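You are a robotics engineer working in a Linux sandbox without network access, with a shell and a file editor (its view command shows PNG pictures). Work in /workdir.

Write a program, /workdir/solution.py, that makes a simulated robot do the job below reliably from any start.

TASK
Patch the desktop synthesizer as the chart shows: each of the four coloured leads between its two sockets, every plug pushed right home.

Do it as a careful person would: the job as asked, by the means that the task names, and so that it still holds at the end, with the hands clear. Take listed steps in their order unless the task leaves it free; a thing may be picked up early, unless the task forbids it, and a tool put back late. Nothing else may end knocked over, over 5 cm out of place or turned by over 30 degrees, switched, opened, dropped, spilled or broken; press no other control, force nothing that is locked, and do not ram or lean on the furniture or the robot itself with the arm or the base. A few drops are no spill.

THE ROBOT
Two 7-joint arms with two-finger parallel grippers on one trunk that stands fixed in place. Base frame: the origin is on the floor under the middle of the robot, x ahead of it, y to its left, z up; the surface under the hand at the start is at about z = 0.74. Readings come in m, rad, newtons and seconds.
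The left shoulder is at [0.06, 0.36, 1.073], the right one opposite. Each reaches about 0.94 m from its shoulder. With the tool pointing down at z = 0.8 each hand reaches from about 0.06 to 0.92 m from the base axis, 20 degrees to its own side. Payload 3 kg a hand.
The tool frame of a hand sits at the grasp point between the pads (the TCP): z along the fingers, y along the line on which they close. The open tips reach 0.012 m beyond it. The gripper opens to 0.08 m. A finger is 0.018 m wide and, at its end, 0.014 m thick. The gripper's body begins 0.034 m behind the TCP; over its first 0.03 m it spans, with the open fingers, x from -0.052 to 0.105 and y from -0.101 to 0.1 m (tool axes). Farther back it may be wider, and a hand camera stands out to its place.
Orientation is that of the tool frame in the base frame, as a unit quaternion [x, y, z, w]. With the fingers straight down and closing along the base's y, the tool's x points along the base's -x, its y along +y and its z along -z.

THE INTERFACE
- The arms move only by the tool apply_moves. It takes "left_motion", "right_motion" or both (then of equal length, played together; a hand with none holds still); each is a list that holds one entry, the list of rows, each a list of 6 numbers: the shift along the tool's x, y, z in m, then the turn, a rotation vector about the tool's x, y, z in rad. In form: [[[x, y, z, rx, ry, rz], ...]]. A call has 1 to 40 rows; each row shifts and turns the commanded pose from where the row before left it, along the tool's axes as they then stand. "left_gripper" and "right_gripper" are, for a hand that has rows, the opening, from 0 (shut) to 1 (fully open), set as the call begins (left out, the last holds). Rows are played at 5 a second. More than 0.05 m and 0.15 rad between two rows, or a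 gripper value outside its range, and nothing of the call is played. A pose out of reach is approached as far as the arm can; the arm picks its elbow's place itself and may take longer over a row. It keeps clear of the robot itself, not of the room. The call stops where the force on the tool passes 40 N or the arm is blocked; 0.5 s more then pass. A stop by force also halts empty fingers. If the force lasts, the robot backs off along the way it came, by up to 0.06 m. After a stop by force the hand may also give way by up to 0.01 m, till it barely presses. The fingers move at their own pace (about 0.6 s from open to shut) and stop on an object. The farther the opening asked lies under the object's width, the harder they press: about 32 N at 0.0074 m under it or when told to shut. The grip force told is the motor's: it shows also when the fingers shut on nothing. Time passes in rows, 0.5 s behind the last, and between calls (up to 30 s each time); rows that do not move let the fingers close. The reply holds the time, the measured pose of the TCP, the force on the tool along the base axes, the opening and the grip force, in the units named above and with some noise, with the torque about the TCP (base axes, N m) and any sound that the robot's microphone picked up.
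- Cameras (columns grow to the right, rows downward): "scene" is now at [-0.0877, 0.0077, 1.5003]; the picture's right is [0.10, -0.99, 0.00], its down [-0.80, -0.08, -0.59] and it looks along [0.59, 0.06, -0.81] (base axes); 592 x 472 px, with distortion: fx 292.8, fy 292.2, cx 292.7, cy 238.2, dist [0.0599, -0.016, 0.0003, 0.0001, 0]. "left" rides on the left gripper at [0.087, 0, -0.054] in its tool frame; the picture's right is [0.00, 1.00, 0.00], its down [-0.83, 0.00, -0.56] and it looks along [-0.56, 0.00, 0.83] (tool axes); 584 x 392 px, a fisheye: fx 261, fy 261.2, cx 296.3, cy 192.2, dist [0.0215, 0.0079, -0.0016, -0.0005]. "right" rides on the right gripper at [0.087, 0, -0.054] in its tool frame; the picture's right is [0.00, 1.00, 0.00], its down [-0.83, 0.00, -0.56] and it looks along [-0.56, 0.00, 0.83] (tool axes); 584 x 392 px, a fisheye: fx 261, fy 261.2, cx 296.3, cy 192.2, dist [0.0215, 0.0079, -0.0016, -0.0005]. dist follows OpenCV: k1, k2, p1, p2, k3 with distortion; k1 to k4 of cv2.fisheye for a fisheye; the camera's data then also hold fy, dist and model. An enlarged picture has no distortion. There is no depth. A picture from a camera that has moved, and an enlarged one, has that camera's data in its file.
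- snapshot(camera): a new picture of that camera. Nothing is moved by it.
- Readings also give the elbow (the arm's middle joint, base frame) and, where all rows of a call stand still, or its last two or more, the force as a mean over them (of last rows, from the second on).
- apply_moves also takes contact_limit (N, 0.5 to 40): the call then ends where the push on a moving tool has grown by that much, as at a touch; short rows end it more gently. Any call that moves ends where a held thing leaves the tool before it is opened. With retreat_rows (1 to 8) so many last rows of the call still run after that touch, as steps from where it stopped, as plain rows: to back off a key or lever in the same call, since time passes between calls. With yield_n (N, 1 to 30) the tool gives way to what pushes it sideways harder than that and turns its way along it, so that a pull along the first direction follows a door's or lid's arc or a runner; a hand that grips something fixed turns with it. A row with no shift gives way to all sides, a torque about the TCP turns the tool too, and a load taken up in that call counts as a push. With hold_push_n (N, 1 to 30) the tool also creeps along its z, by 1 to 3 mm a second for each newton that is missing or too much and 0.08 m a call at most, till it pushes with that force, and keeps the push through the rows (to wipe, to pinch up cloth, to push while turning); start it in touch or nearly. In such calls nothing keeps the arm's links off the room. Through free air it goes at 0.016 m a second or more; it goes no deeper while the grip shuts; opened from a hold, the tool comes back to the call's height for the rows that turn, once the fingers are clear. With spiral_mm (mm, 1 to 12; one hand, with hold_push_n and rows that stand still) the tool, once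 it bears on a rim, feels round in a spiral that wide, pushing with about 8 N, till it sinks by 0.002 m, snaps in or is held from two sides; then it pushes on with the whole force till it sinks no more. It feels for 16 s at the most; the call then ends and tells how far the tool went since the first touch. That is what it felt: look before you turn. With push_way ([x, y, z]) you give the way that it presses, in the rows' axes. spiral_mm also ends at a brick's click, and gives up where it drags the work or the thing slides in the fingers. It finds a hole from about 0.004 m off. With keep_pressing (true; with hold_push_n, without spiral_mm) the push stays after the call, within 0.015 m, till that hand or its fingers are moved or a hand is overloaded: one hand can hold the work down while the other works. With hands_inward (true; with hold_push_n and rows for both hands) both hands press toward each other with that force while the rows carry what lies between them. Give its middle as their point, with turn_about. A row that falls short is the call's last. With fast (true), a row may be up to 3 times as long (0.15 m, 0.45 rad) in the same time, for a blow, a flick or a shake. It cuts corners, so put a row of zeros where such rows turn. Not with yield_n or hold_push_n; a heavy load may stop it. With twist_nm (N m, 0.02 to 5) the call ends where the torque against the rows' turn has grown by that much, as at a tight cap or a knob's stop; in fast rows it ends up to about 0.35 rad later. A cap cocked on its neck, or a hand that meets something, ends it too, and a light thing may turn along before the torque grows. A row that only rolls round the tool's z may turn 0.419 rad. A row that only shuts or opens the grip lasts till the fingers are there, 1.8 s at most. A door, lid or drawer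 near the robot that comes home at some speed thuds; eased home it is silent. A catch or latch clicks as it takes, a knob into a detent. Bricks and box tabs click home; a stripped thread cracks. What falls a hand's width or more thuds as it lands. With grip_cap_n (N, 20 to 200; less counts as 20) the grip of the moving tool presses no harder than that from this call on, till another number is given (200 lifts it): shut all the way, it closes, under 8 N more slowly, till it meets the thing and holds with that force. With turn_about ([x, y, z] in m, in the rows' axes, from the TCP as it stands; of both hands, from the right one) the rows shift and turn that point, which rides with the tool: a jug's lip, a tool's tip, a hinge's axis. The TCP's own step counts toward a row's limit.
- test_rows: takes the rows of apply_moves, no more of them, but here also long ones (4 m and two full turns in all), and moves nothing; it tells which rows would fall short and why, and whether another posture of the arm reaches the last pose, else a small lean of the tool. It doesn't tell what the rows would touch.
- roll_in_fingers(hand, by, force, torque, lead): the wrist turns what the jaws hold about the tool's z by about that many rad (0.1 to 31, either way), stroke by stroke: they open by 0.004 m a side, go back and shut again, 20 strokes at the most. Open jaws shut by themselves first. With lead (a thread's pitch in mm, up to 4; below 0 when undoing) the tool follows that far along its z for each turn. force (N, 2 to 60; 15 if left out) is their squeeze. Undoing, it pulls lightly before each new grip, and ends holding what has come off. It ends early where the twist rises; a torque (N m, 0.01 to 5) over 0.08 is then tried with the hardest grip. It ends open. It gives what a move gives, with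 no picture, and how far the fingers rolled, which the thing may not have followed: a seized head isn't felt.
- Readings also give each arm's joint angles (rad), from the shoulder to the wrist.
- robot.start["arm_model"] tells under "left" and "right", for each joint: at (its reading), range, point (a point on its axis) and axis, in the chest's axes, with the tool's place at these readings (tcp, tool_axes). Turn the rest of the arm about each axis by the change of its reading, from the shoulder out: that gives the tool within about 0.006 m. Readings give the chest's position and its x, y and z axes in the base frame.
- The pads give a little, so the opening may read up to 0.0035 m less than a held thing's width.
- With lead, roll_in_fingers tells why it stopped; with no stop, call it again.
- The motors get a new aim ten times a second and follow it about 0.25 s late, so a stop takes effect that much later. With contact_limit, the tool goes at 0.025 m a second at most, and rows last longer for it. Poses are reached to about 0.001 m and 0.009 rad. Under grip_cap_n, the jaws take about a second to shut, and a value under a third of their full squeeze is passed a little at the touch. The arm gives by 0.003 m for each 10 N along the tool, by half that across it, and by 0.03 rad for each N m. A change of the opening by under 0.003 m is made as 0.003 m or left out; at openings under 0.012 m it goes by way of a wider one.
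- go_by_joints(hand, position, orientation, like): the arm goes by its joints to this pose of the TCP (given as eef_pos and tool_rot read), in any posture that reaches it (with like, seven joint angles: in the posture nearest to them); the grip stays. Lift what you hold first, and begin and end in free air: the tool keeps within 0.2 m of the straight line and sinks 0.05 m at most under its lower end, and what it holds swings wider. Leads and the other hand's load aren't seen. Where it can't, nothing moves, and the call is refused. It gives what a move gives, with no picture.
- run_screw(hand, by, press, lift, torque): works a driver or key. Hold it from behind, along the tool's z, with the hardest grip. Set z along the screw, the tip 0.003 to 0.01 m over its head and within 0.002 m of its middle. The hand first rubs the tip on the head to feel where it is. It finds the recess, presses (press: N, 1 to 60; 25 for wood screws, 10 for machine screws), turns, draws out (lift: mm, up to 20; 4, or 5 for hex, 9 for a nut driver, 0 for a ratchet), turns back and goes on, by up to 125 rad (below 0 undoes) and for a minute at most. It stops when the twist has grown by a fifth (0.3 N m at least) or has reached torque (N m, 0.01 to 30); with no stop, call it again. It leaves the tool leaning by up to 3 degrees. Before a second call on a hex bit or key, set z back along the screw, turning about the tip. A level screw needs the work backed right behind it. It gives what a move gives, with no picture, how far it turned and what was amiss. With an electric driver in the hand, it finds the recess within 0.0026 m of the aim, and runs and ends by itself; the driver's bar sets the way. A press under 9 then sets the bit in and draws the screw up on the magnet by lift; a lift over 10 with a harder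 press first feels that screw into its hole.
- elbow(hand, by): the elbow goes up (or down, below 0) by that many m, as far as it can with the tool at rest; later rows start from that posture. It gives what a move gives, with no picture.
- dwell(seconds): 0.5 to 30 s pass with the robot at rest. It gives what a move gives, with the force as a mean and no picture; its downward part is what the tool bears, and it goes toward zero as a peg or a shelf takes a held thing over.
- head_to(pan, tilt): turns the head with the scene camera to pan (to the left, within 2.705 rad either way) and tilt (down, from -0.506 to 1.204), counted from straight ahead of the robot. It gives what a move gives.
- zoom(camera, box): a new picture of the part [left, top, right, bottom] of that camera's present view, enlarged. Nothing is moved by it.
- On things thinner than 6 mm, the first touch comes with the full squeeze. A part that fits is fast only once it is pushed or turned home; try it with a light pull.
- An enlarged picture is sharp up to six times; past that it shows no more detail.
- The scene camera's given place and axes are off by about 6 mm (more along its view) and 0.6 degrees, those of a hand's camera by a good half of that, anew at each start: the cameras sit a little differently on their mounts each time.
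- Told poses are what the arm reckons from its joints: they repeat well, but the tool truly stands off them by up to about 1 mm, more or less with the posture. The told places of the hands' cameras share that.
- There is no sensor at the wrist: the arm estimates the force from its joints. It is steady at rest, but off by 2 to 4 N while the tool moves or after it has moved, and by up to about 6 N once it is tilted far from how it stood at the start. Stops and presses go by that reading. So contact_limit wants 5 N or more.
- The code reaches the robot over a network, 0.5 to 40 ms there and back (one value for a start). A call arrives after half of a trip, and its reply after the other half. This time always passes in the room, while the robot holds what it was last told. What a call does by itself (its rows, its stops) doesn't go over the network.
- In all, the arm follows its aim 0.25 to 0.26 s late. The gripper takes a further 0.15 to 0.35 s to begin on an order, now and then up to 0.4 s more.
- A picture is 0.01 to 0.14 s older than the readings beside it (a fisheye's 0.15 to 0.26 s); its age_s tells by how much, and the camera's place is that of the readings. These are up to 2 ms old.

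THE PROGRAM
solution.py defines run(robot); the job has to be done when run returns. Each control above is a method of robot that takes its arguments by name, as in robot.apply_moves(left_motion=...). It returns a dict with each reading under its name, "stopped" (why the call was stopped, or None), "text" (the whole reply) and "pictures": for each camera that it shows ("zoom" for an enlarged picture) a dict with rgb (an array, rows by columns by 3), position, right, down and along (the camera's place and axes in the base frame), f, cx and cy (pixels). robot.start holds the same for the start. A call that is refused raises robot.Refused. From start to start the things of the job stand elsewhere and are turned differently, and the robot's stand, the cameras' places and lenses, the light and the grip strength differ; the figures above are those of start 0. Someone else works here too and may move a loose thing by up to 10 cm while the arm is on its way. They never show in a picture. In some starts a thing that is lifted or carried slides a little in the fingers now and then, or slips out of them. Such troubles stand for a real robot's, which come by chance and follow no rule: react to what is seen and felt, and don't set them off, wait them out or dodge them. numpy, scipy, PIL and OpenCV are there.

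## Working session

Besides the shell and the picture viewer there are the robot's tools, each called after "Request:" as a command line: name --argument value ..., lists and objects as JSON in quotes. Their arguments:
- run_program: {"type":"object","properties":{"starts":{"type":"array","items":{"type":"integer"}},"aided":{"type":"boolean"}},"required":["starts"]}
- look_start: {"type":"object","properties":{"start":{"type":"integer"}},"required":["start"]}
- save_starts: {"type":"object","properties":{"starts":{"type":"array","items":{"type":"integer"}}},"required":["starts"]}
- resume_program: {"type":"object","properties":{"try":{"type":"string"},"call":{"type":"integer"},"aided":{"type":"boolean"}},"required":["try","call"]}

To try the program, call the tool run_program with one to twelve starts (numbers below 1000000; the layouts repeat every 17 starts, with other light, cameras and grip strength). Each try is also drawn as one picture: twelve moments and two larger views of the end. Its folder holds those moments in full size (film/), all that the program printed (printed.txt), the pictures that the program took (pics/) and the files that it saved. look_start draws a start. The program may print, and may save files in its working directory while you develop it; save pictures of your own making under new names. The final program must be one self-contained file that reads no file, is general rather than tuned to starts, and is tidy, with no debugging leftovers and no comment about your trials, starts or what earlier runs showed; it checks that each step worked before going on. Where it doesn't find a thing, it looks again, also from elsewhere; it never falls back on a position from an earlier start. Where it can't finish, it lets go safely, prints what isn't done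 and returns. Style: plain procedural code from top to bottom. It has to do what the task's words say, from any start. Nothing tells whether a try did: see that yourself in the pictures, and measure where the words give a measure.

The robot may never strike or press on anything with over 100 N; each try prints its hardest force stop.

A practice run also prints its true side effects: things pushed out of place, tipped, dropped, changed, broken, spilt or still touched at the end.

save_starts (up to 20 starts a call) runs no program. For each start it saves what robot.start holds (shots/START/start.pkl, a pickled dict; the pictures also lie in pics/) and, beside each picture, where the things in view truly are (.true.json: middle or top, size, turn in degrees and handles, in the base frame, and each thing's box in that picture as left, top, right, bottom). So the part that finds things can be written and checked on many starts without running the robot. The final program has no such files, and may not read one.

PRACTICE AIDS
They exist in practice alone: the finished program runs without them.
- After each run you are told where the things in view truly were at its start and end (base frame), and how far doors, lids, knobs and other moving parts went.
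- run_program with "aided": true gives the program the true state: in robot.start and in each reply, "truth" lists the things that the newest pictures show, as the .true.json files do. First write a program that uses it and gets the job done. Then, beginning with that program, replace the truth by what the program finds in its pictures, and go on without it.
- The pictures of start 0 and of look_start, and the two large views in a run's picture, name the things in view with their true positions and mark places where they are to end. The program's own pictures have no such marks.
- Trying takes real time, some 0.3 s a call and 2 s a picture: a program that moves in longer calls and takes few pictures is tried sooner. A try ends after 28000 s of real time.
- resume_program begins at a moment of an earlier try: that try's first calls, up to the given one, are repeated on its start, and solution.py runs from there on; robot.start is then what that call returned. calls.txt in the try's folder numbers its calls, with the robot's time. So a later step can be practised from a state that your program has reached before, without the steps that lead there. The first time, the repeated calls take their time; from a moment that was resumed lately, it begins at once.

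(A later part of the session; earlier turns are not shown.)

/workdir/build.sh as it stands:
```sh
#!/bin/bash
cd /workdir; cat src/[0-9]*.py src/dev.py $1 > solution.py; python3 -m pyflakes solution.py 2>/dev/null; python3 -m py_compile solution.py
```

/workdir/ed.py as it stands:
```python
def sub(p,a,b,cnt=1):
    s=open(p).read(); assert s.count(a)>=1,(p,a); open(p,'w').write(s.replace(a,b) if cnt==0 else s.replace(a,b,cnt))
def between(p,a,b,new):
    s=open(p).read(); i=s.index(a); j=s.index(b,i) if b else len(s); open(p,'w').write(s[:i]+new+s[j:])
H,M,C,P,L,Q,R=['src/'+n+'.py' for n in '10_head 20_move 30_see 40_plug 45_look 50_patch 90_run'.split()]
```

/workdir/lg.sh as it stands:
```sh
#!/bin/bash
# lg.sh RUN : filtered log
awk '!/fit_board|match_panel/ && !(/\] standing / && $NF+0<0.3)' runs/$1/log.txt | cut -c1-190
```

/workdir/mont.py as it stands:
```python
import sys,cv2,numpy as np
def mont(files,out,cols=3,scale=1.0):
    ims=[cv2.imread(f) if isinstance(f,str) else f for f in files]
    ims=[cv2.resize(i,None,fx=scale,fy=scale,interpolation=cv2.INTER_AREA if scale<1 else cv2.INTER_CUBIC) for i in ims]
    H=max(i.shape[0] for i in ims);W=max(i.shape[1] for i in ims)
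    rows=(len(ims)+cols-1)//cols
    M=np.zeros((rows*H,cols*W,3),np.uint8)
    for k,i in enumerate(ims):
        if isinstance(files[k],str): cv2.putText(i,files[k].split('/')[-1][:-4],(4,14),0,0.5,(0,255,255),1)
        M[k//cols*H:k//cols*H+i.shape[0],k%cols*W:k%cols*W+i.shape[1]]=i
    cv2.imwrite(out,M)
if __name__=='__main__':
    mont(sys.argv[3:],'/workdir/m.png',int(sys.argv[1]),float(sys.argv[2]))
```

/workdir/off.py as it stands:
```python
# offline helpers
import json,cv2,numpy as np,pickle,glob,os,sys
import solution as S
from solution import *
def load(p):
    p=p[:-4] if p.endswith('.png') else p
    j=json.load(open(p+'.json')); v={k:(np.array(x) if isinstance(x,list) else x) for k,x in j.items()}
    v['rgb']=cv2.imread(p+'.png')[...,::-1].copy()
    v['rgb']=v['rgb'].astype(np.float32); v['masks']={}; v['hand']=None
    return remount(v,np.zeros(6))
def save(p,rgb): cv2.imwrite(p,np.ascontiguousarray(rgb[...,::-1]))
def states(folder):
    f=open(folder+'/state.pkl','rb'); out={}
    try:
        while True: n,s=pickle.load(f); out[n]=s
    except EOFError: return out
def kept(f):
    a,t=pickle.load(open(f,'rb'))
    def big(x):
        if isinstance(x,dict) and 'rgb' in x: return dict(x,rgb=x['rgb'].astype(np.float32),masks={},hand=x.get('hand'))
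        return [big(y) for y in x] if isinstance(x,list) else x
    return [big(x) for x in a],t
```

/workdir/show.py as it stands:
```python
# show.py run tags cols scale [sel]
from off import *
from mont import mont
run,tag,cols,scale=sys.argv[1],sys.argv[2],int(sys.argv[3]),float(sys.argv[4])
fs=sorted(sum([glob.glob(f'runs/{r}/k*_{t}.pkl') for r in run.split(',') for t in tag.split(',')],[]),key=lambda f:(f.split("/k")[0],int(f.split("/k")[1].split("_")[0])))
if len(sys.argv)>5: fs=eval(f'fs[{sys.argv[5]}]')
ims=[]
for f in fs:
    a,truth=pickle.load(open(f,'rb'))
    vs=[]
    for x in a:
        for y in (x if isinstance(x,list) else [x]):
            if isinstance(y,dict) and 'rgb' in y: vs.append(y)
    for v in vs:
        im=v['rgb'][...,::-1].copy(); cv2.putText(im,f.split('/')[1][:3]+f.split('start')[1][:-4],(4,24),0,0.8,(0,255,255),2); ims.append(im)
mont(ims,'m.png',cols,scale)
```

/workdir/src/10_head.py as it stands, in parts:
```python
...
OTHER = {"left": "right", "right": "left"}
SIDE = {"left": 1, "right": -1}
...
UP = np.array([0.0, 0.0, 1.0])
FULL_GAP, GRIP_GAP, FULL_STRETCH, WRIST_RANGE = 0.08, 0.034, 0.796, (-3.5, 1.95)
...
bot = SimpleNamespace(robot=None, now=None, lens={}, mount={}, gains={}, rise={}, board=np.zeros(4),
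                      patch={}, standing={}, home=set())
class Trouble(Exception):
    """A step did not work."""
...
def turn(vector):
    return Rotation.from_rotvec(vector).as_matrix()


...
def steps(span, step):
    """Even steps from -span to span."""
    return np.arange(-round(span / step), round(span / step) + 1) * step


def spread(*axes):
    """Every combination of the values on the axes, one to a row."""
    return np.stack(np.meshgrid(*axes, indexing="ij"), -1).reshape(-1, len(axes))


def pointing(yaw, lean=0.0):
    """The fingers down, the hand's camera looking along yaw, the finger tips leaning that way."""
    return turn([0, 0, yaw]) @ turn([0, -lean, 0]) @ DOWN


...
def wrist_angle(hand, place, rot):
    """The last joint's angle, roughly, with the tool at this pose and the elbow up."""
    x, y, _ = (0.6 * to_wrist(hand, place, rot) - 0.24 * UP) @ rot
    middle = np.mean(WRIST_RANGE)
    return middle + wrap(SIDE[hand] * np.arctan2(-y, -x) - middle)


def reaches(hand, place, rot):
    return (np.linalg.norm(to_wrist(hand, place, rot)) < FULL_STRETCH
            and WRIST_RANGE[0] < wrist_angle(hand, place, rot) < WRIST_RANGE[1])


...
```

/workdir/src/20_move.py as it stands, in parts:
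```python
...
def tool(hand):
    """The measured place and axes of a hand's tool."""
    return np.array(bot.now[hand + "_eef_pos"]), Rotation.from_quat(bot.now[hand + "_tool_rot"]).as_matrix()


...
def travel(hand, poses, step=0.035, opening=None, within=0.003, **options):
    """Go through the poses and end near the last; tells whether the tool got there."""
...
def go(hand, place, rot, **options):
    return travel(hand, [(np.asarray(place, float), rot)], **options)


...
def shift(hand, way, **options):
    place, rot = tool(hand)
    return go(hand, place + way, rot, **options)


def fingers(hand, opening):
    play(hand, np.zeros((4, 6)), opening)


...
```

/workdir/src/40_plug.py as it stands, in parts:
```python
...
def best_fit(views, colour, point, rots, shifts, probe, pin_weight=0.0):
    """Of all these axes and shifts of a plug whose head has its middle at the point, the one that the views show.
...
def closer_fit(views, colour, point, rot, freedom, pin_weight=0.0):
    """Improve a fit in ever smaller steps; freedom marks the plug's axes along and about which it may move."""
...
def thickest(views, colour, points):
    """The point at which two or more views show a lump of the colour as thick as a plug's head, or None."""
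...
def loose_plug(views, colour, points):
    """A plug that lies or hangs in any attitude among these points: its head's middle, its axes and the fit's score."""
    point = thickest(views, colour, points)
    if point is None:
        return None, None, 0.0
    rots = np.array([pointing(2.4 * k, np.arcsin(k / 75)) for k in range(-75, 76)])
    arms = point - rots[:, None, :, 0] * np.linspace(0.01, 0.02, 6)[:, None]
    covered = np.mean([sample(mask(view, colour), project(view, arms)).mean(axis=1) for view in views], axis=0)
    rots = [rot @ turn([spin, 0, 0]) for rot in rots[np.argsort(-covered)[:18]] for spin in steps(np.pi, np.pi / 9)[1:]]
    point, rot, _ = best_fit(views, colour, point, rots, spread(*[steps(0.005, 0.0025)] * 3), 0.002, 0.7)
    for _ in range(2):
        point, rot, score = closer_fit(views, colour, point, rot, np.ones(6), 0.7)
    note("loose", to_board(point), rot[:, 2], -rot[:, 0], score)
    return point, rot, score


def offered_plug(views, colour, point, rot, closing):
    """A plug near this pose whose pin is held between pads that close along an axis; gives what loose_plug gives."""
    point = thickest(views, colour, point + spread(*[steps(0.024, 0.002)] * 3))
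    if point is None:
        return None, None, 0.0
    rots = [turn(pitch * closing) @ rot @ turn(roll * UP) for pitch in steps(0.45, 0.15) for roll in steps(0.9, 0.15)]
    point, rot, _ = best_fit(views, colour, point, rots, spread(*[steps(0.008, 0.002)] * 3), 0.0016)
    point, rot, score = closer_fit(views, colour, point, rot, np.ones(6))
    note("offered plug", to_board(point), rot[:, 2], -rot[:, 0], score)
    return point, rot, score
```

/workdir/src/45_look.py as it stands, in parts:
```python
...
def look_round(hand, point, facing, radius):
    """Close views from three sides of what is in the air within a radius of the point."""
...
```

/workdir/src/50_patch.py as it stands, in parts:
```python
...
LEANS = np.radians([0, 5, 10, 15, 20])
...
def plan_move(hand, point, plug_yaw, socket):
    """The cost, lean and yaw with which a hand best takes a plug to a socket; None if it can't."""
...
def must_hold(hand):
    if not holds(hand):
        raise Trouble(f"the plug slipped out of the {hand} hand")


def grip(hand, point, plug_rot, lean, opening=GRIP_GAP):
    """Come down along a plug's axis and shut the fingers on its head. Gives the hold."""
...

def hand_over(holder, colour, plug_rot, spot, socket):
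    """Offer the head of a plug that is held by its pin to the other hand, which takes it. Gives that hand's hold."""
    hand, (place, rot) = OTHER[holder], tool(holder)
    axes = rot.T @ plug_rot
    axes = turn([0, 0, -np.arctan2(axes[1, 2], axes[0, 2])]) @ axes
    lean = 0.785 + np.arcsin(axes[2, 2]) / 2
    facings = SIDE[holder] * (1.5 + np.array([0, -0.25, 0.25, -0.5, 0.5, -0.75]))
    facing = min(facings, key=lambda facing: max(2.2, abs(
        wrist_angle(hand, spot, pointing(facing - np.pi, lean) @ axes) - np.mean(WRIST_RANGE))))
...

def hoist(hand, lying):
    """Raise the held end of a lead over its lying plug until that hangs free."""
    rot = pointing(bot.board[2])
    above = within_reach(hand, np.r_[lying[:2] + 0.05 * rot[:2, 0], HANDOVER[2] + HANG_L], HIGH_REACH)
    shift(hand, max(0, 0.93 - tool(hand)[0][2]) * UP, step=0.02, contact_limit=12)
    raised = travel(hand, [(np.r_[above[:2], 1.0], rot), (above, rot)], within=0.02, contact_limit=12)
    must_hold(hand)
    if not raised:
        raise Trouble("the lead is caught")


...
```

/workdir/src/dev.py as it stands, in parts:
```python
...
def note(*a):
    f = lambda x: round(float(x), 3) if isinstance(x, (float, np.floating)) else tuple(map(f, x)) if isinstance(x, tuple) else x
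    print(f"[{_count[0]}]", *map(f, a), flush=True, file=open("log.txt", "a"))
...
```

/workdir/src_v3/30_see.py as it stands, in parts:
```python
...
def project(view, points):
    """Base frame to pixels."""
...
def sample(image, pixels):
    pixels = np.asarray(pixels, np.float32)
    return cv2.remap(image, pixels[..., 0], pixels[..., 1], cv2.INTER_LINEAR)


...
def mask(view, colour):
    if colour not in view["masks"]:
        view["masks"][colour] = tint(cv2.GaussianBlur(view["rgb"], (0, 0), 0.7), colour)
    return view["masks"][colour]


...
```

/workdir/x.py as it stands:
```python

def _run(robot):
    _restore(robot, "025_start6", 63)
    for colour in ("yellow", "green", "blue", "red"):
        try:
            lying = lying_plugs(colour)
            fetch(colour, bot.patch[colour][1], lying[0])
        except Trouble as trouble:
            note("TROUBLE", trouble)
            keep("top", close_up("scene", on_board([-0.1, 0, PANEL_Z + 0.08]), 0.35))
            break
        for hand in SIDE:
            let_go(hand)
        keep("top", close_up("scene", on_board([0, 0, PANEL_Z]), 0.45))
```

```bash
cd /workdir && ./lg.sh 031_start6; tail -22 runs/031_start6/trace.txt | cut -c1-420
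```

```text
[20] thickest yellow [-0.1   -0.228  0.789] [0.    0.875 0.918 0.984 0.993 0.995]
[29] thickest yellow [-0.104 -0.232  0.793] [0.96  0.975 0.977]
[29] loose [-0.104 -0.233  0.792] [ 0.826 -0.532  0.187] [-0.308 -0.149  0.94 ] 0.926
[31] pinch [-0.079 -0.249  0.798] 2.57 [ 0.074 -0.048 -0.996] [ 0.109  0.345 -0.032]
[33] pinched 0.005
[34] offered -1.5 0.735 [ 0.057 -0.804 -0.592] [-0.251 -0.586  0.771] (0.0, 0.0, 0.001)
[43] thickest yellow [-0.128 -0.047  0.928] [0.78  0.918 0.928]
[43] offered plug [-0.13  -0.045  0.931] [ 0.102 -0.712 -0.695] [-0.541 -0.626  0.561] 0.352
[52] thickest yellow [-0.128 -0.047  0.928] [0.767 0.92  0.928]
[52] offered plug [-0.131 -0.044  0.931] [ 0.068 -0.668 -0.741] [-0.582 -0.63   0.515] 0.407
[61] thickest yellow [-0.128 -0.047  0.928] [0.779 0.918 0.926]
[61] offered plug [-0.13  -0.045  0.93 ] [ 0.097 -0.738 -0.667] [-0.56  -0.595  0.576] 0.356
[61] TROUBLE the yellow plug cannot be handed over
[63] real time 142.7
42 dwell
43 zoom
44 left n=6 {'left_gripper': 1.0} -> t=425.9 [0.6701, 0.0374, 1.0396] F=[-0.1, -0.8, -0.3] T=[0.26, 0.12, -0.23] gap=0.08 q=[0.243, 0.518, 0.138, 1.466, 0.501, 1.276, -1.864]  
45 dwell
46 zoom
47 left n=12 {'left_gripper': 1.0} -> t=429.9 [0.4863, 0.0166, 1.0404] F=[0.5, -0.5, -0.5] T=[0.2, 0.04, -0.04] gap=0.08 q=[0.452, -0.126, 0.258, 2.499, 0.445, 0.234, -0.538]  
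48 dwell
49 zoom
50 left n=6 {'left_gripper': 1.0} -> t=432.7 [0.582, 0.057, 1.0404] F=[-0.9, -0.3, -0.4] T=[-0.05, -0.14, 0.12] gap=0.08 q=[0.387, 0.101, 0.049, 2.11, 0.705, 0.777, -1.539]  
51 dwell
52 zoom
53 left n=6 {'left_gripper': 1.0} -> t=437.0 [0.6701, 0.0381, 1.0399] F=[-0.4, -0.9, -1.6] T=[0.26, 0.26, 0.08] gap=0.08 q=[0.333, 0.511, 0.021, 1.47, 0.557, 1.286, -1.897]  
54 dwell
55 zoom
56 left n=12 {'left_gripper': 1.0} -> t=441.1 [0.487, 0.0154, 1.0411] F=[-0.8, -0.3, -1.5] T=[0.01, -0.13, 0.15] gap=0.08 q=[0.565, -0.12, 0.143, 2.496, 0.393, 0.234, -0.49]  
57 dwell
58 zoom
59 left n=6 {'left_gripper': 1.0} -> t=444.0 [0.5827, 0.0574, 1.0402] F=[-1.3, -0.3, -1.9] T=[-0.05, -0.19, 0.15] gap=0.08 q=[0.501, 0.103, -0.068, 2.107, 0.716, 0.787, -1.548]  
60 dwell
61 zoom
62 dwell
63 zoom
```

```bash
cd /workdir && cat > t5.py <<'E'
from off import *
import time
S.note=lambda *a:None
fs=sorted(glob.glob('runs/*/k*_loose.pkl')+glob.glob('runs/02[1-4]*/k*_hanging.pkl'),key=lambda f:(f.split("/k")[0],int(f.split("/k")[1].split("_")[0])))
from multiprocessing import Pool
def new(views, colour, points):
    point = thickest(views, colour, points)
    if point is None:
        return None, None, 0.0
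    rots = np.array([pointing(2.4 * k, np.arcsin(k / 75)) for k in range(-75, 76)])
    arms = point - rots[:, None, :, 0] * np.linspace(0.01, 0.02, 6)[:, None]
    covered = np.mean([sample(mask(view, colour), project(view, arms)).mean(axis=1) for view in views], axis=0)
    fits = [best_fit(views, colour, point, rot @ turn(np.outer(steps(np.pi, np.pi / 9)[1:], [1, 0, 0])),
                     spread(*[steps(0.005, 0.0025)] * 3), 0.002, 0.7) for rot in rots[np.argsort(-covered)[:45]]]
    for count in (6, 2):
        fits = [closer_fit(views, colour, *fit[:2], np.ones(6), 0.7) for fit in sorted(fits, key=lambda fit: -fit[2])[:count]]
    return max(fits, key=lambda fit: fit[2])
def one(f):
    a,t=kept(f); views,colour,near=a[:3]
    pts=near+(spread(*[steps(0.014,0.002)]*3) if 'loose' in f else spread(steps(0.13, 0.003), steps(0.13, 0.003), steps(0.07, 0.003)))
    out=[]
    for fn in (loose_plug,new):
        t0=time.time(); p,r,s=fn(views,colour,pts)
        out.append('none' if p is None else f"{r[:,2].round(2)} {(-r[:,0]).round(2)} {s:.2f} {time.time()-t0:.0f}s")
    return f"{f[5:-4]:26s} "+'  | '.join(out)
print(len(fs))
with Pool(2) as p:
    for l in p.imap(one,fs): print(l,flush=True)
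E
OMP_NUM_THREADS=1 timeout 560 python3 t5.py
```

```text
123
023_start3/k462_hanging    [0.45 0.81 0.37] [ 0.17  0.33 -0.93] 0.71 2s  | [-0.41 -0.9  -0.16] [-0.    0.17 -0.99] 0.81 4s
023_start3/k470_hanging    [-0.27 -0.86  0.44] [-0.08  0.48  0.87] 1.25 2s  | [-0.08 -0.92  0.39] [-0.06  0.4   0.92] 1.28 4s
023_start3/k483_hanging    [ 0.06 -0.97  0.25] [ 0.94 -0.02 -0.33] 0.89 2s  | [ 0.   -0.96  0.26] [-0.48  0.23  0.84] 0.97 4s
023_start3/k660_hanging    [ 0.87 -0.36  0.34] [-0.46 -0.3   0.84] 1.18 2s  | [ 0.87 -0.35  0.35] [-0.32  0.12  0.94] 1.22 4s
023_start3/k668_hanging    [ 0.91 -0.26  0.31] [-0.38 -0.28  0.88] 0.80 2s  | [ 0.91 -0.26  0.31] [-0.38 -0.28  0.88] 0.80 4s
023_start3/k676_hanging    [0.55 0.71 0.43] [-0.26 -0.35  0.9 ] 1.24 2s  | [0.62 0.69 0.38] [-0.2  -0.33  0.92] 1.25 4s
023_start3/k686_hanging    [ 0.89 -0.14  0.43] [-0.45 -0.12  0.89] 1.00 2s  | [ 0.89 -0.13  0.43] [-0.45 -0.1   0.89] 1.01 4s
023_start3/k696_hanging    [ 0.63 -0.49  0.6 ] [ 0.77  0.32 -0.55] 0.91 2s  | [ 0.93 -0.09  0.35] [-0.35  0.08  0.93] 0.97 4s
023_start3/k757_hanging    [ 0.87 -0.35  0.35] [-0.46 -0.3   0.84] 1.15 2s  | [ 0.87 -0.35  0.35] [-0.46 -0.3   0.84] 1.15 4s
023_start3/k765_hanging    [ 0.87 -0.36  0.34] [-0.46 -0.3   0.84] 1.12 2s  | [ 0.86 -0.36  0.36] [-0.34  0.11  0.93] 1.17 4s
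023_start3/k773_hanging    [0.59 0.69 0.42] [-0.18 -0.4   0.9 ] 1.12 2s  | [0.59 0.69 0.43] [-0.19 -0.4   0.9 ] 1.13 4s
023_start3/k783_hanging    [ 0.89 -0.17  0.43] [-0.45 -0.1   0.89] 0.99 2s  | [ 0.89 -0.17  0.43] [-0.45 -0.1   0.89] 0.99 4s
023_start3/k793_hanging    [ 0.9  -0.14  0.41] [-0.42 -0.06  0.9 ] 1.08 1s  | [ 0.9  -0.15  0.41] [-0.43 -0.08  0.9 ] 1.09 4s
023_start3/k855_hanging    [ 0.78 -0.48  0.4 ] [-0.45  0.02  0.89] 1.10 1s  | [ 0.87 -0.34  0.35] [-0.46 -0.32  0.83] 1.17 4s
023_start3/k863_hanging    [0.87 0.06 0.49] [-0.36 -0.6   0.72] 0.95 1s  | [0.89 0.19 0.41] [-0.36 -0.23  0.9 ] 0.96 4s
023_start3/k871_hanging    [0.49 0.73 0.47] [-0.42 -0.28  0.86] 0.96 1s  | [0.5  0.73 0.47] [-0.4  -0.28  0.87] 0.98 4s
023_start3/k881_hanging    [ 0.89 -0.15  0.43] [-0.44 -0.1   0.89] 1.09 1s  | [ 0.89 -0.15  0.43] [-0.44 -0.1   0.89] 1.09 4s
023_start3/k889_hanging    [-0.1   0.91  0.4 ] [ 0.03 -0.4   0.92] 1.21 1s  | [-0.1   0.91  0.39] [ 0.04 -0.39  0.92] 1.22 4s
023_start3/k950_hanging    [ 0.88 -0.33  0.35] [-0.11  0.58  0.8 ] 1.16 2s  | [ 0.87 -0.34  0.36] [-0.46 -0.33  0.82] 1.22 4s
023_start3/k958_hanging    [ 0.77 -0.48  0.42] [-0.46  0.02  0.89] 1.16 2s  | [ 0.77 -0.48  0.42] [-0.46  0.02  0.89] 1.16 4s
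023_start3/k966_hanging    [0.63 0.66 0.41] [-0.25 -0.34  0.91] 1.22 1s  | [0.62 0.66 0.41] [-0.26 -0.32  0.91] 1.22 4s
023_start3/k976_hanging    [ 0.89 -0.17  0.42] [-0.44 -0.11  0.89] 0.98 1s  | [0.97 0.05 0.25] [-0.25  0.02  0.97] 0.96 4s
023_start3/k984_hanging    [-0.35 -0.9  -0.26] [ 0.17  0.21 -0.96] 0.77 1s  | [ 0.56  0.16 -0.81] [0.4  0.8  0.44] 0.82 4s
023_start3/k1170_hanging   [0.89 0.23 0.4 ] [-0.37 -0.15  0.92] 1.16 2s  | [0.89 0.23 0.4 ] [-0.37 -0.15  0.92] 1.16 4s
023_start3/k1180_hanging   [-0.5   0.79  0.36] [ 0.1  -0.36  0.93] 1.08 1s  | [-0.43  0.84  0.33] [ 0.1  -0.32  0.94] 1.10 4s
023_start3/k1190_hanging   [-0.45  0.84  0.31] [ 0.08 -0.31  0.95] 1.02 2s  | [-0.57  0.71  0.41] [ 0.03 -0.48  0.88] 1.02 4s
023_start3/k1200_hanging   [-0.26  0.92  0.31] [ 0.1  -0.29  0.95] 1.09 2s  | [-0.27  0.91  0.3 ] [-0.3  -0.38  0.88] 1.11 4s
023_start3/k1210_hanging   [-0.24  0.91  0.32] [ 0.09 -0.31  0.95] 1.07 2s  | [-0.24  0.93  0.29] [-0.28 -0.35  0.89] 1.08 4s
023_start3/k1281_hanging   [0.58 0.71 0.4 ] [-0.3  -0.27  0.91] 1.23 2s  | [0.58 0.71 0.4 ] [-0.3  -0.27  0.91] 1.23 4s
023_start3/k1291_hanging   [-0.76  0.56  0.31] [ 0.2  -0.25  0.95] 1.16 2s  | [-0.76  0.56  0.31] [ 0.2  -0.25  0.95] 1.16 4s
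023_start3/k1301_hanging   [-0.76  0.56  0.32] [ 0.17 -0.3   0.94] 1.16 2s  | [-0.77  0.55  0.32] [ 0.18 -0.29  0.94] 1.16 4s
023_start3/k1318_hanging   [-0.76  0.52  0.38] [ 0.28 -0.27  0.92] 1.18 2s  | [-0.76  0.52  0.39] [ 0.29 -0.26  0.92] 1.19 4s
023_start3/k1328_hanging   [-0.77  0.51  0.39] [ 0.23 -0.35  0.91] 1.28 2s  | [-0.77  0.51  0.39] [ 0.23 -0.35  0.91] 1.28 4s
023_start8/k136_hanging    [-0.23  0.82 -0.53] [-0.06  0.53  0.85] 1.05 2s  | [-0.23  0.82 -0.53] [-0.06  0.53  0.85] 1.05 4s
023_start8/k146_hanging    none  | none
023_start8/k156_hanging    none  | none
023_start8/k164_hanging    [ 0.62  0.58 -0.52] [0.51 0.2  0.84] 1.03 2s  | [ 0.62  0.58 -0.52] [0.51 0.2  0.84] 1.03 4s
023_start8/k175_hanging    [ 0.04  0.87 -0.49] [0.06 0.49 0.87] 1.00 2s  | [ 0.03  0.88 -0.48] [-0.    0.48  0.88] 1.01 4s
024_start13/k563_loose     [-0.66  0.69 -0.3 ] [ 0.75  0.64 -0.18] 1.36 2s  | [-0.66  0.69 -0.3 ] [ 0.75  0.64 -0.18] 1.36 6s
024_start13/k573_loose     [0.49 0.87 0.07] [ 0.16 -0.17  0.97] 1.14 2s  | [0.41 0.88 0.24] [ 0.03 -0.27  0.96] 1.37 6s
024_start13/k649_loose     [-0.65  0.69 -0.32] [ 0.76  0.62 -0.19] 1.39 2s  | [-0.65  0.69 -0.32] [ 0.76  0.62 -0.19] 1.39 6s
024_start13/k659_loose     [0.46 0.88 0.15] [-0.44  0.08  0.89] 1.27 2s  | [0.42 0.88 0.21] [ 0.58 -0.08 -0.81] 1.35 6s
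024_start13/k734_loose     [-0.64  0.7  -0.32] [ 0.76  0.62 -0.18] 1.40 2s  | [-0.64  0.7  -0.32] [ 0.76  0.62 -0.18] 1.40 6s
024_start13/k744_loose     [0.49 0.87 0.05] [ 0.13 -0.13  0.98] 1.12 2s  | [0.4  0.88 0.27] [ 0.39 -0.43  0.81] 1.42 6s
024_start13/k817_loose     [-0.65  0.69 -0.32] [ 0.76  0.62 -0.19] 1.31 2s  | [-0.65  0.69 -0.32] [ 0.76  0.62 -0.19] 1.31 6s
024_start13/k827_loose     [0.4  0.88 0.26] [ 0.47  0.05 -0.88] 1.33 2s  | [0.41 0.88 0.24] [ 0.02 -0.27  0.96] 1.35 6s
024_start13/k862_loose     [-0.65  0.69 -0.32] [ 0.76  0.62 -0.21] 1.39 2s  | [-0.65  0.69 -0.32] [ 0.76  0.62 -0.21] 1.39 6s
024_start13/k872_loose     [0.44 0.88 0.17] [ 0.26 -0.31  0.92] 1.24 2s  | [0.41 0.88 0.24] [ 0.02 -0.27  0.96] 1.42 6s
024_start13/k945_loose     [-0.66  0.68 -0.32] [ 0.75  0.62 -0.22] 1.38 2s  | [-0.66  0.68 -0.32] [ 0.75  0.62 -0.22] 1.38 6s
024_start13/k955_loose     [0.42 0.88 0.22] [-0.21 -0.14  0.97] 1.29 2s  | [0.4  0.88 0.24] [ 0.38 -0.4   0.84] 1.42 6s
024_start13/k1029_loose    [-0.66  0.69 -0.3 ] [ 0.75  0.63 -0.2 ] 1.39 2s  | [-0.66  0.69 -0.3 ] [ 0.75  0.63 -0.2 ] 1.39 6s
024_start13/k1039_loose    [0.43 0.88 0.22] [-0.21 -0.14  0.97] 1.27 2s  | [0.41 0.88 0.24] [ 0.02 -0.27  0.96] 1.34 6s
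024_start13/k1113_loose    [-0.66  0.69 -0.3 ] [ 0.75  0.63 -0.2 ] 1.42 2s  | [-0.66  0.69 -0.3 ] [ 0.75  0.63 -0.2 ] 1.42 6s
024_start13/k1123_loose    [0.41 0.88 0.22] [ 0.04 -0.26  0.96] 1.33 2s  | [0.4  0.89 0.23] [ 0.36  0.08 -0.93] 1.36 6s
024_start13/k1196_loose    [-0.64  0.7  -0.32] [ 0.76  0.62 -0.18] 1.33 2s  | [-0.64  0.7  -0.32] [ 0.76  0.62 -0.18] 1.33 6s
024_start13/k1206_loose    [0.38 0.87 0.31] [ 0.63  0.   -0.77] 1.27 2s  | [0.41 0.88 0.24] [ 0.02 -0.27  0.96] 1.31 6s
024_start13/k1280_loose    [-0.65  0.69 -0.32] [ 0.76  0.63 -0.18] 1.40 2s  | [-0.65  0.69 -0.32] [ 0.76  0.63 -0.18] 1.40 6s
024_start13/k1290_loose    [0.41 0.88 0.22] [ 0.04 -0.26  0.96] 1.35 2s  | [0.42 0.88 0.22] [ 0.37  0.06 -0.93] 1.38 6s
024_start14/k125_hanging   [-0.36  0.71 -0.6 ] [0.23 0.69 0.69] 0.88 2s  | [-0.36  0.71 -0.61] [-0.18  0.58  0.79] 0.96 7s
024_start14/k137_hanging   [ 0.   -0.79 -0.62] [-0.18 -0.61  0.77] 0.97 2s  | [ 0.02 -0.78 -0.63] [-0.18 -0.62  0.76] 0.95 7s
024_start14/k280_hanging   [-0.9   0.33  0.29] [ 0.27 -0.11  0.96] 1.01 2s  | [-0.9   0.33  0.29] [ 0.27 -0.1   0.96] 1.02 6s
024_start14/k292_hanging   [0.04 0.96 0.28] [ 0.2  -0.28  0.94] 0.91 2s  | [0.04 0.96 0.28] [ 0.2  -0.28  0.94] 0.91 6s
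024_start8/k125_hanging    [-0.34  0.77 -0.54] [-0.16  0.52  0.84] 0.95 2s  | [-0.34  0.75 -0.57] [-0.16  0.55  0.82] 0.96 6s
024_start8/k137_hanging    [ 0.01 -0.84 -0.54] [-0.09 -0.53  0.84] 0.80 2s  | [ 0.01 -0.84 -0.54] [-0.09 -0.53  0.84] 0.80 6s
024_start8/k149_hanging    [ 0.03 -0.84 -0.54] [-0.06 -0.54  0.84] 0.80 2s  | [ 0.03 -0.84 -0.54] [-0.06 -0.54  0.84] 0.80 6s
024_start8/k161_hanging    [ 0.03 -0.84 -0.54] [-0.06 -0.54  0.84] 0.74 2s  | [ 0.03 -0.84 -0.54] [-0.06 -0.54  0.84] 0.74 6s
024_start8/k173_hanging    [-0.15 -0.83 -0.54] [-0.18 -0.51  0.84] 0.85 2s  | [-0.15 -0.83 -0.54] [-0.18 -0.51  0.84] 0.85 6s
024_start8/k185_hanging    [-0.06 -0.84 -0.54] [-0.15 -0.52  0.84] 0.79 2s  | [-0.06 -0.84 -0.54] [-0.15 -0.52  0.84] 0.79 6s
024_start8/k631_loose      [-0.29 -0.96  0.05] [ 0.6  -0.14  0.79] 0.93 2s  | [-0.4  -0.86  0.32] [ 0.72 -0.08  0.69] 1.07 6s
024_start8/k711_loose      [-0.19 -0.98  0.01] [ 0.64 -0.12  0.76] 1.02 2s  | [-0.34 -0.87  0.36] [ 0.78 -0.05  0.62] 1.21 6s
024_start8/k792_loose      [-0.34 -0.87  0.36] [ 0.76 -0.03  0.64] 1.16 2s  | [-0.34 -0.87  0.36] [ 0.76 -0.03  0.64] 1.16 6s
024_start8/k809_hanging    [0.21 0.33 0.92] [-0.3   0.92 -0.26] 0.53 2s  | [-0.91 -0.33  0.24] [0.18 0.18 0.97] 0.61 6s
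024_start8/k821_hanging    [-0.12 -0.93  0.36] [-0.2   0.38  0.9 ] 1.14 2s  | [-0.12 -0.93  0.36] [-0.2   0.38  0.9 ] 1.14 6s
024_start8/k833_hanging    [0.02 0.88 0.47] [ 0.21 -0.46  0.86] 0.95 2s  | [-0.04  0.93  0.38] [ 0.23 -0.36  0.9 ] 1.03 6s
024_start8/k936_hanging    [ 0.24  0.86 -0.45] [0.36 0.35 0.87] 0.77 2s  | [ 0.37  0.83 -0.42] [0.31 0.32 0.9 ] 0.82 6s
024_start8/k948_hanging    [ 0.24  0.86 -0.44] [0.15 0.42 0.9 ] 0.88 2s  | [ 0.24  0.86 -0.44] [0.15 0.42 0.9 ] 0.88 6s
024_start8/k960_hanging    [ 0.24  0.86 -0.44] [0.15 0.42 0.9 ] 0.87 2s  | [ 0.24  0.86 -0.44] [0.15 0.42 0.9 ] 0.87 6s
024_start8/k972_hanging    [-0.44 -0.88  0.18] [-0.12  0.26  0.96] 0.63 2s  | [-0.23  0.86 -0.45] [-0.04  0.46  0.89] 0.78 7s
024_start8/k984_hanging    [ 0.69 -0.57 -0.44] [ 0.24 -0.4   0.89] 1.07 2s  | [ 0.69 -0.57 -0.44] [ 0.24 -0.4   0.89] 1.07 7s
024_start8/k996_hanging    [ 0.07  0.9  -0.44] [0.07 0.43 0.9 ] 0.81 2s  | [ 0.07  0.9  -0.44] [0.07 0.43 0.9 ] 0.81 7s
024_start8/k1099_hanging   [ 0.34  0.83 -0.44] [0.22 0.38 0.9 ] 0.84 2s  | [ 0.35  0.83 -0.44] [0.22 0.38 0.9 ] 0.84 7s
024_start8/k1111_hanging   [ 0.05  0.89 -0.44] [0.08 0.44 0.89] 0.78 2s  | [-0.06  0.9  -0.44] [0.04 0.44 0.9 ] 0.83 7s
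024_start8/k1123_hanging   [0.02 0.23 0.97] [-0.   -0.97  0.23] 0.67 2s  | [-0.06  0.9  -0.44] [-0.    0.44  0.9 ] 0.84 7s
024_start8/k1135_hanging   [0.07 0.57 0.82] [-0.07  0.82 -0.56] 0.72 2s  | [-0.06  0.89 -0.45] [0.01 0.45 0.89] 0.80 6s
024_start8/k1147_hanging   [-0.08 -0.95  0.3 ] [0.01 0.3  0.96] 0.68 2s  | [ 0.17  0.87 -0.46] [0.03 0.46 0.89] 0.72 7s
024_start8/k1159_hanging   [ 0.57 -0.69 -0.45] [ 0.39  0.7  -0.59] 0.97 2s  | [ 0.57 -0.69 -0.45] [ 0.18 -0.43  0.89] 1.06 6s
024_start8/k1268_hanging   [ 0.38  0.82 -0.43] [0.22 0.38 0.9 ] 0.85 3s  | [ 0.38  0.82 -0.43] [0.22 0.38 0.9 ] 0.85 7s
024_start8/k1280_hanging   [-0.    0.9  -0.44] [0.06 0.44 0.9 ] 0.78 2s  | [-0.    0.9  -0.44] [0.06 0.44 0.9 ] 0.78 7s
024_start8/k1292_hanging   [ 0.19  0.88 -0.43] [0.04 0.43 0.9 ] 0.74 2s  | [ 0.19  0.88 -0.43] [0.04 0.43 0.9 ] 0.74 7s
024_start8/k1304_hanging   [-0.21 -0.92  0.34] [0.08 0.33 0.94] 0.69 2s  | [-0.02  0.9  -0.43] [0.02 0.43 0.9 ] 0.85 7s
024_start8/k1316_hanging   [ 0.48 -0.76 -0.45] [-0.07 -0.54  0.84] 0.96 2s  | [ 0.47 -0.76 -0.45] [-0.15 -0.57  0.81] 0.96 6s
024_start8/k1328_hanging   [ 0.05  0.9  -0.44] [0.06 0.44 0.9 ] 0.85 2s  | [ 0.05  0.9  -0.44] [0.06 0.44 0.9 ] 0.85 6s
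024_start8/k1548_hanging   none  | none
024_start8/k1560_hanging   none  | none
024_start8/k1572_hanging   none  | none
024_start8/k1585_hanging   none  | none
024_start8/k1597_hanging   none  | none
024_start8/k1609_hanging   none  | none
024_start8/k1700_loose     [0.94 0.33 0.08] [ 0.32 -0.94  0.11] 1.16 2s  | [ 0.9   0.41 -0.11] [ 0.41 -0.91 -0.08] 1.43 7s
024_start8/k1721_loose     [ 0.92  0.38 -0.09] [ 0.37 -0.92 -0.09] 1.33 2s  | [ 0.92  0.38 -0.09] [ 0.37 -0.92 -0.09] 1.33 7s
024_start8/k1808_loose     [ 0.9   0.43 -0.  ] [ 0.41 -0.85 -0.32] 1.10 2s  | [ 0.93  0.32 -0.17] [ 0.3  -0.95 -0.11] 1.34 6s
024_start8/k1829_loose     [0.97 0.24 0.04] [ 0.24 -0.97  0.06] 1.18 2s  | [ 0.93  0.31 -0.19] [ 0.29 -0.95 -0.11] 1.33 6s
024_start8/k1917_loose     [0.98 0.19 0.07] [ 0.18 -0.97  0.16] 1.14 2s  | [ 0.94  0.29 -0.18] [ 0.28 -0.96 -0.08] 1.33 6s
024_start8/k1938_loose     [ 0.97  0.23 -0.03] [ 0.23 -0.97  0.13] 1.15 2s  | [ 0.94  0.31 -0.12] [ 0.3  -0.95 -0.09] 1.31 6s
024_start8/k2026_loose     [0.98 0.15 0.12] [ 0.13 -0.97  0.2 ] 1.08 2s  | [ 0.95  0.3  -0.12] [ 0.28 -0.95 -0.11] 1.30 6s
024_start8/k2047_loose     [ 0.93  0.28 -0.24] [ 0.27 -0.96 -0.08] 1.30 2s  | [ 0.94  0.29 -0.19] [ 0.27 -0.96 -0.11] 1.35 6s
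024_start8/k2091_loose     [0.91 0.41 0.03] [ 0.4  -0.84 -0.36] 1.01 2s  | [ 0.95  0.3  -0.12] [ 0.29 -0.95 -0.09] 1.29 6s
024_start8/k2112_loose     [ 0.86  0.35 -0.37] [ 0.31 -0.93 -0.17] 1.14 2s  | [ 0.95  0.28 -0.17] [ 0.26 -0.96 -0.1 ] 1.37 6s
024_start8/k2199_loose     [ 0.89  0.35 -0.31] [ 0.3  -0.94 -0.18] 1.12 2s  | [ 0.95  0.28 -0.13] [ 0.27 -0.96 -0.09] 1.31 7s
024_start8/k2220_loose     [ 0.94  0.2  -0.27] [ 0.21 -0.98  0.02] 1.16 2s  | [ 0.95  0.27 -0.16] [ 0.26 -0.96 -0.07] 1.35 7s
024_start8/k2307_loose     [ 0.98  0.19 -0.03] [ 0.19 -0.98  0.05] 1.16 2s  | [ 0.95  0.27 -0.13] [ 0.26 -0.96 -0.12] 1.28 6s
024_start8/k2328_loose     [ 0.97  0.21 -0.09] [ 0.21 -0.98  0.03] 1.19 2s  | [ 0.95  0.26 -0.15] [ 0.25 -0.96 -0.09] 1.33 6s
024_start8/k2415_loose     [ 0.94  0.3  -0.14] [ 0.28 -0.95 -0.16] 1.24 2s  | [ 0.95  0.28 -0.11] [ 0.27 -0.96 -0.11] 1.29 7s
024_start8/k2436_loose     [ 0.95  0.26 -0.17] [ 0.25 -0.96 -0.07] 1.34 2s  | [ 0.95  0.27 -0.15] [ 0.25 -0.96 -0.1 ] 1.35 7s
024_start8/k2524_loose     [ 0.96  0.28 -0.1 ] [ 0.27 -0.96 -0.12] 1.28 2s  | [ 0.95  0.25 -0.16] [ 0.24 -0.97 -0.08] 1.30 7s
024_start8/k2545_loose     [ 0.94  0.24 -0.22] [ 0.23 -0.97 -0.07] 1.27 2s  | [ 0.95  0.27 -0.16] [ 0.25 -0.96 -0.12] 1.35 7s
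024_start8/k2633_loose     [0.92 0.39 0.01] [ 0.37 -0.86 -0.36] 1.02 2s  | [ 0.95  0.28 -0.11] [ 0.26 -0.96 -0.14] 1.27 7s
024_start8/k2654_loose     [ 0.95  0.26 -0.15] [ 0.25 -0.97 -0.08] 1.30 2s  | [ 0.95  0.25 -0.18] [ 0.23 -0.97 -0.12] 1.32 7s
027_start6/k030_loose      [-0.08 -0.97 -0.21] [ 0.99 -0.06 -0.11] 1.55 2s  | [-0.08 -0.97 -0.21] [ 0.99 -0.06 -0.11] 1.55 7s
029_start6/k030_loose      [-0.09 -0.96 -0.27] [ 0.99 -0.05 -0.14] 1.42 2s  | [-0.09 -0.96 -0.27] [ 0.99 -0.05 -0.14] 1.42 7s
030_start6/k030_loose      [-0.08 -0.97 -0.22] [ 0.99 -0.06 -0.11] 1.49 2s  | [-0.1  -0.98 -0.18] [ 0.99 -0.08 -0.1 ] 1.54 7s
030_start6/k105_loose      [ 0.9  -0.43 -0.12] [ 0.43  0.9  -0.03] 1.19 2s  | [ 0.89 -0.46  0.  ] [ 0.46  0.88 -0.1 ] 1.30 7s
031_start6/k029_loose      [ 0.83 -0.53  0.19] [-0.31 -0.15  0.94] 0.92 2s  | [ 0.89 -0.46 -0.01] [ 0.45  0.89 -0.1 ] 1.34 7s
```

```bash
cd /workdir && cat > e.py <<'E'
from ed import *
between(P,'''    rots = [rot @ turn([spin, 0, 0]) for rot in rots[np.argsort''','''    note("loose"''','''    spins, shifts = turn(np.outer(steps(np.pi, np.pi / 9)[1:], [1, 0, 0])), spread(*[steps(0.005, 0.0025)] * 3)
    fits = [best_fit(views, colour, point, rot @ spins, shifts, 0.002, 0.7) for rot in rots[np.argsort(-covered)[:45]]]
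    for count in (6, 2, 1):
        fits = sorted(fits, key=lambda fit: -fit[2])[:count]
        fits = [closer_fit(views, colour, point, rot, np.ones(6), 0.7) for point, rot, _ in fits]
    point, rot, score = fits[0]
''')
sub(P,"for pitch in steps(0.45, 0.15) for roll in steps(0.9, 0.15)]","for pitch in steps(0.6, 0.2) for roll in steps(3, 0.2)]")
between(Q,'def hand_over','def hoist','''def offer(holder, axes, spot):
    """Hold out the head of a plug that is held by its pin, with these axes in the tool. Gives the way to face it."""
    lean = 0.785 + np.arcsin(axes[2, 2]) / 2
    facings = SIDE[holder] * (1.5 + np.array([0, -0.25, 0.25, -0.5, 0.5, -0.75]))
    facing = min(facings, key=lambda facing: max(2.2, abs(
        wrist_angle(OTHER[holder], spot, pointing(facing - np.pi, lean) @ axes) - np.mean(WRIST_RANGE))))
    (place, rot), offered = tool(holder), pointing(facing - np.pi, lean)
    way = [(np.r_[place[:2], max(place[2], 0.89)], rot), (spot + offered @ (0.03 * axes[:, 2] - 0.007 * UP), offered)]
    arrived = travel(holder, way, contact_limit=10)
    must_hold(holder)
    if not arrived:
        raise Trouble("the lead is caught")
    return facing


def hand_over(holder, colour, plug_rot, spot, socket):
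    """The free hand takes the head of a plug that the other holds by its pin. Gives its hold."""
    hand, axes = OTHER[holder], tool(holder)[1].T @ plug_rot
    plan = plan_move(hand, spot, bot.board[2], socket)
    for _ in range(3):
        axes = turn(-np.arctan2(axes[1, 2], axes[0, 2]) * UP) @ axes
        facing, offered = offer(holder, axes, spot), tool(holder)[1]
        point, rot, score = offered_plug(look_round(hand, spot, facing, 0.06), colour, spot, offered @ axes, offered[:, 1])
        must_hold(holder)
        if score < 0.6:
            continue
        axes = offered.T @ rot
        if reaches(hand, point, rot):
            go(hand, point - 0.1 * rot[:, 2], rot, within=0.02, opening=0.028)
            try:
                held = grip(hand, point, rot, plan[1] if plan else LEANS[-1], 0.028)
            except Trouble as trouble:
                note("TROUBLE", trouble)
                shift(hand, -0.1 * rot[:, 2])
                continue
            fingers(holder, 0.022)
            shift(holder, 0.05 * rot[:, 2] - 0.02 * offered[:, 2])
            return held
    raise Trouble(f"the {colour} plug cannot be handed over")


''')
sub(Q,"facing, offered = offer(holder, axes, spot), tool(holder)[1]","facing = offer(holder, axes, spot)\n        offered = tool(holder)[1]")
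E
python3 e.py; ./build.sh x.py
```

```text
(no output)
```

Request:
resume_program --try "025_start6" --call 232 --aided true

```text
start 6: the program ran to its end; ended at 872 s after 319 calls; force stops 0; side effects: none; picture: runs/032_start6/film.png
truly, at the start (base frame, m): red angled lead middle [0.737, 0.183, 0.766]; red angled plug middle [0.625, 0.207, 0.779], turned -90.0 degrees; red angled plug middle [0.626, 0.159, 0.779], turned -90.0 degrees; blue angled lead middle [0.736, 0.279, 0.766]; blue angled plug middle [0.625, 0.303, 0.779], turned -90.0 degrees; blue angled plug middle [0.625, 0.255, 0.779], turned -90.0 degrees; yellow angled lead middle [0.738, -0.315, 0.766]; yellow angled plug middle [0.627, -0.291, 0.779], turned -90.0 degrees; yellow angled plug middle [0.627, -0.339, 0.779], turned -90.0 degrees; green angled lead middle [0.738, -0.411, 0.766]; green angled plug middle [0.627, -0.387, 0.779], turned -90.0 degrees; green angled plug middle [0.627, -0.435, 0.779], turned -90.0 degrees; desktop synthesizer middle [0.725, -0.066, 0.782], turned -90.0 degrees; patching board middle [0.715, -0.066, 0.762], turned -90.0 degrees
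truly, at the end (base frame, m): red angled lead middle [0.748, 0.076, 0.819]; red angled plug middle [0.794, 0.059, 0.797], turned -83.0 degrees; red angled plug middle [0.631, 0.112, 0.776], turned -119.0 degrees; blue angled lead middle [0.777, -0.02, 0.816]; blue angled plug middle [0.794, -0.051, 0.797], turned -85.0 degrees; blue angled plug middle [0.724, -0.135, 0.797], turned -89.0 degrees; yellow angled lead middle [0.796, -0.163, 0.813]; yellow angled plug middle [0.724, -0.081, 0.797], turned -92.0 degrees; yellow angled plug middle [0.794, -0.108, 0.797], turned -95.0 degrees; green angled lead middle [0.761, -0.1, 0.82]; green angled plug middle [0.724, 0.03, 0.797], turned -91.0 degrees; green angled plug middle [0.794, -0.162, 0.797], turned -89.0 degrees; desktop synthesizer middle [0.725, -0.066, 0.782], turned -90.0 degrees; patching board middle [0.715, -0.066, 0.762], turned -90.0 degrees; patch chart middle [1.024, -0.065, 0.872], turned -87.0 degrees
```

```bash
cd /workdir; ./lg.sh 032_start6 | grep -v thickest; python3 show.py 032_start6 top,loose 4 0.8 3:8
```

```text
[29] loose [-0.104 -0.233  0.794] [ 0.886 -0.462 -0.047] [ 0.452  0.881 -0.136] 1.245
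[32] pinch [-0.078 -0.247  0.792] 2.661 [-0.13   0.068 -0.989] [-0.889 -0.134 -1.283]
[34] pinched 0.005
[44] offered plug [-0.131 -0.042  0.927] [ 0.07  -0.843 -0.534] [ 0.988  0.134 -0.083] 0.834
[63] fit [-0.   -0.75  0.75] -0.0 1.114
[68] pushed True [  0.654   0.662 -30.921] [-3.3, 2.5, 31.1]
[72] standing yellow [ 0.    0.   -0.75] 0.018 0.736
[105] loose [-0.118 -0.291  0.793] [ 0.619 -0.783 -0.063] [ 0.777  0.622 -0.099] 1.512
[107] pinch [-0.1   -0.315  0.791] 2.239 [-0.101  0.127 -0.987] [-1.071 -0.723 -0.469]
[109] pinched 0.005
[119] offered plug [-0.13  -0.1    0.928] [ 0.122 -0.841 -0.527] [ 0.983  0.175 -0.051] 0.786
[136] fit [-0.525 -0.5   -0.557] 3.581 1.142
[140] pushed True [  1.091   0.704 -30.862] [-2.3, 1.1, 29.2]
[144] standing green [ 0.    0.   -0.75] 0.035 0.87
[178] loose [-0.07   0.316  0.763] [0.673 0.241 0.699] [ 0.506 -0.839 -0.198] 1.361
[180] pinch [-0.05   0.323  0.784] -2.797 [ 0.588  0.211 -0.781] [0.263 0.149 0.147]
[182] pinched 0.005
[192] offered plug [-0.13   0.016  0.928] [ 0.091  0.861 -0.5  ] [ 0.948 -0.229 -0.222] 0.787
[210] fit [ 0.25   0.009 -0.75 ] 0.0 0.993
[210] fit [ 0.25   0.009 -0.75 ] 0.0 0.993
[210] cord [-0.629  3.614  0.   ] [-0.366  0.931  0.   ] 105
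[221] fit [-0.25   0.009  0.   ] -0.0 1.024
[221] cord [-0.334  1.911  0.   ] [-0.005  1.     0.   ] 175
[232] fit [ 0.251  0.044 -0.5  ] 0.0 1.018
[232] cord [-0.484  0.245  0.   ] [ 0.069  0.998 -0.   ] 257
[243] fit [0.009 0.25  0.25 ] 0.0 1.041
[243] cord [-3.375  4.441  0.   ] [-0.328  0.945  0.   ] 76
[254] fit [-0.25 -0.25  0.  ] 0.0 1.059
[254] cord [-4.2    5.714  0.   ] [-0.298  0.955  0.   ] 105
[265] fit [-0.025  0.    -0.168] 6.589 0.98
[265] fit [-0.025  0.    -0.168] 6.589 0.98
[265] cord [-4.04   4.331  0.   ] [-0.315  0.949  0.   ] 124
[276] fit [-0.213  0.259  0.479] -6.159 1.062
[276] cord [-4.448  6.483  0.   ] [-0.377  0.926  0.   ] 174
[280] pushed True [  0.985   0.733 -30.54 ] [-2.5, -1.7, 30.1]
[284] standing blue [ 0.   0.  -0.5] 0.018 0.871
[317] loose [-0.109  0.186  0.776] [ 0.774 -0.291 -0.562] [ 0.43  -0.41   0.805] 1.121
[317] TROUBLE no pin
[319] real time 901.201
```

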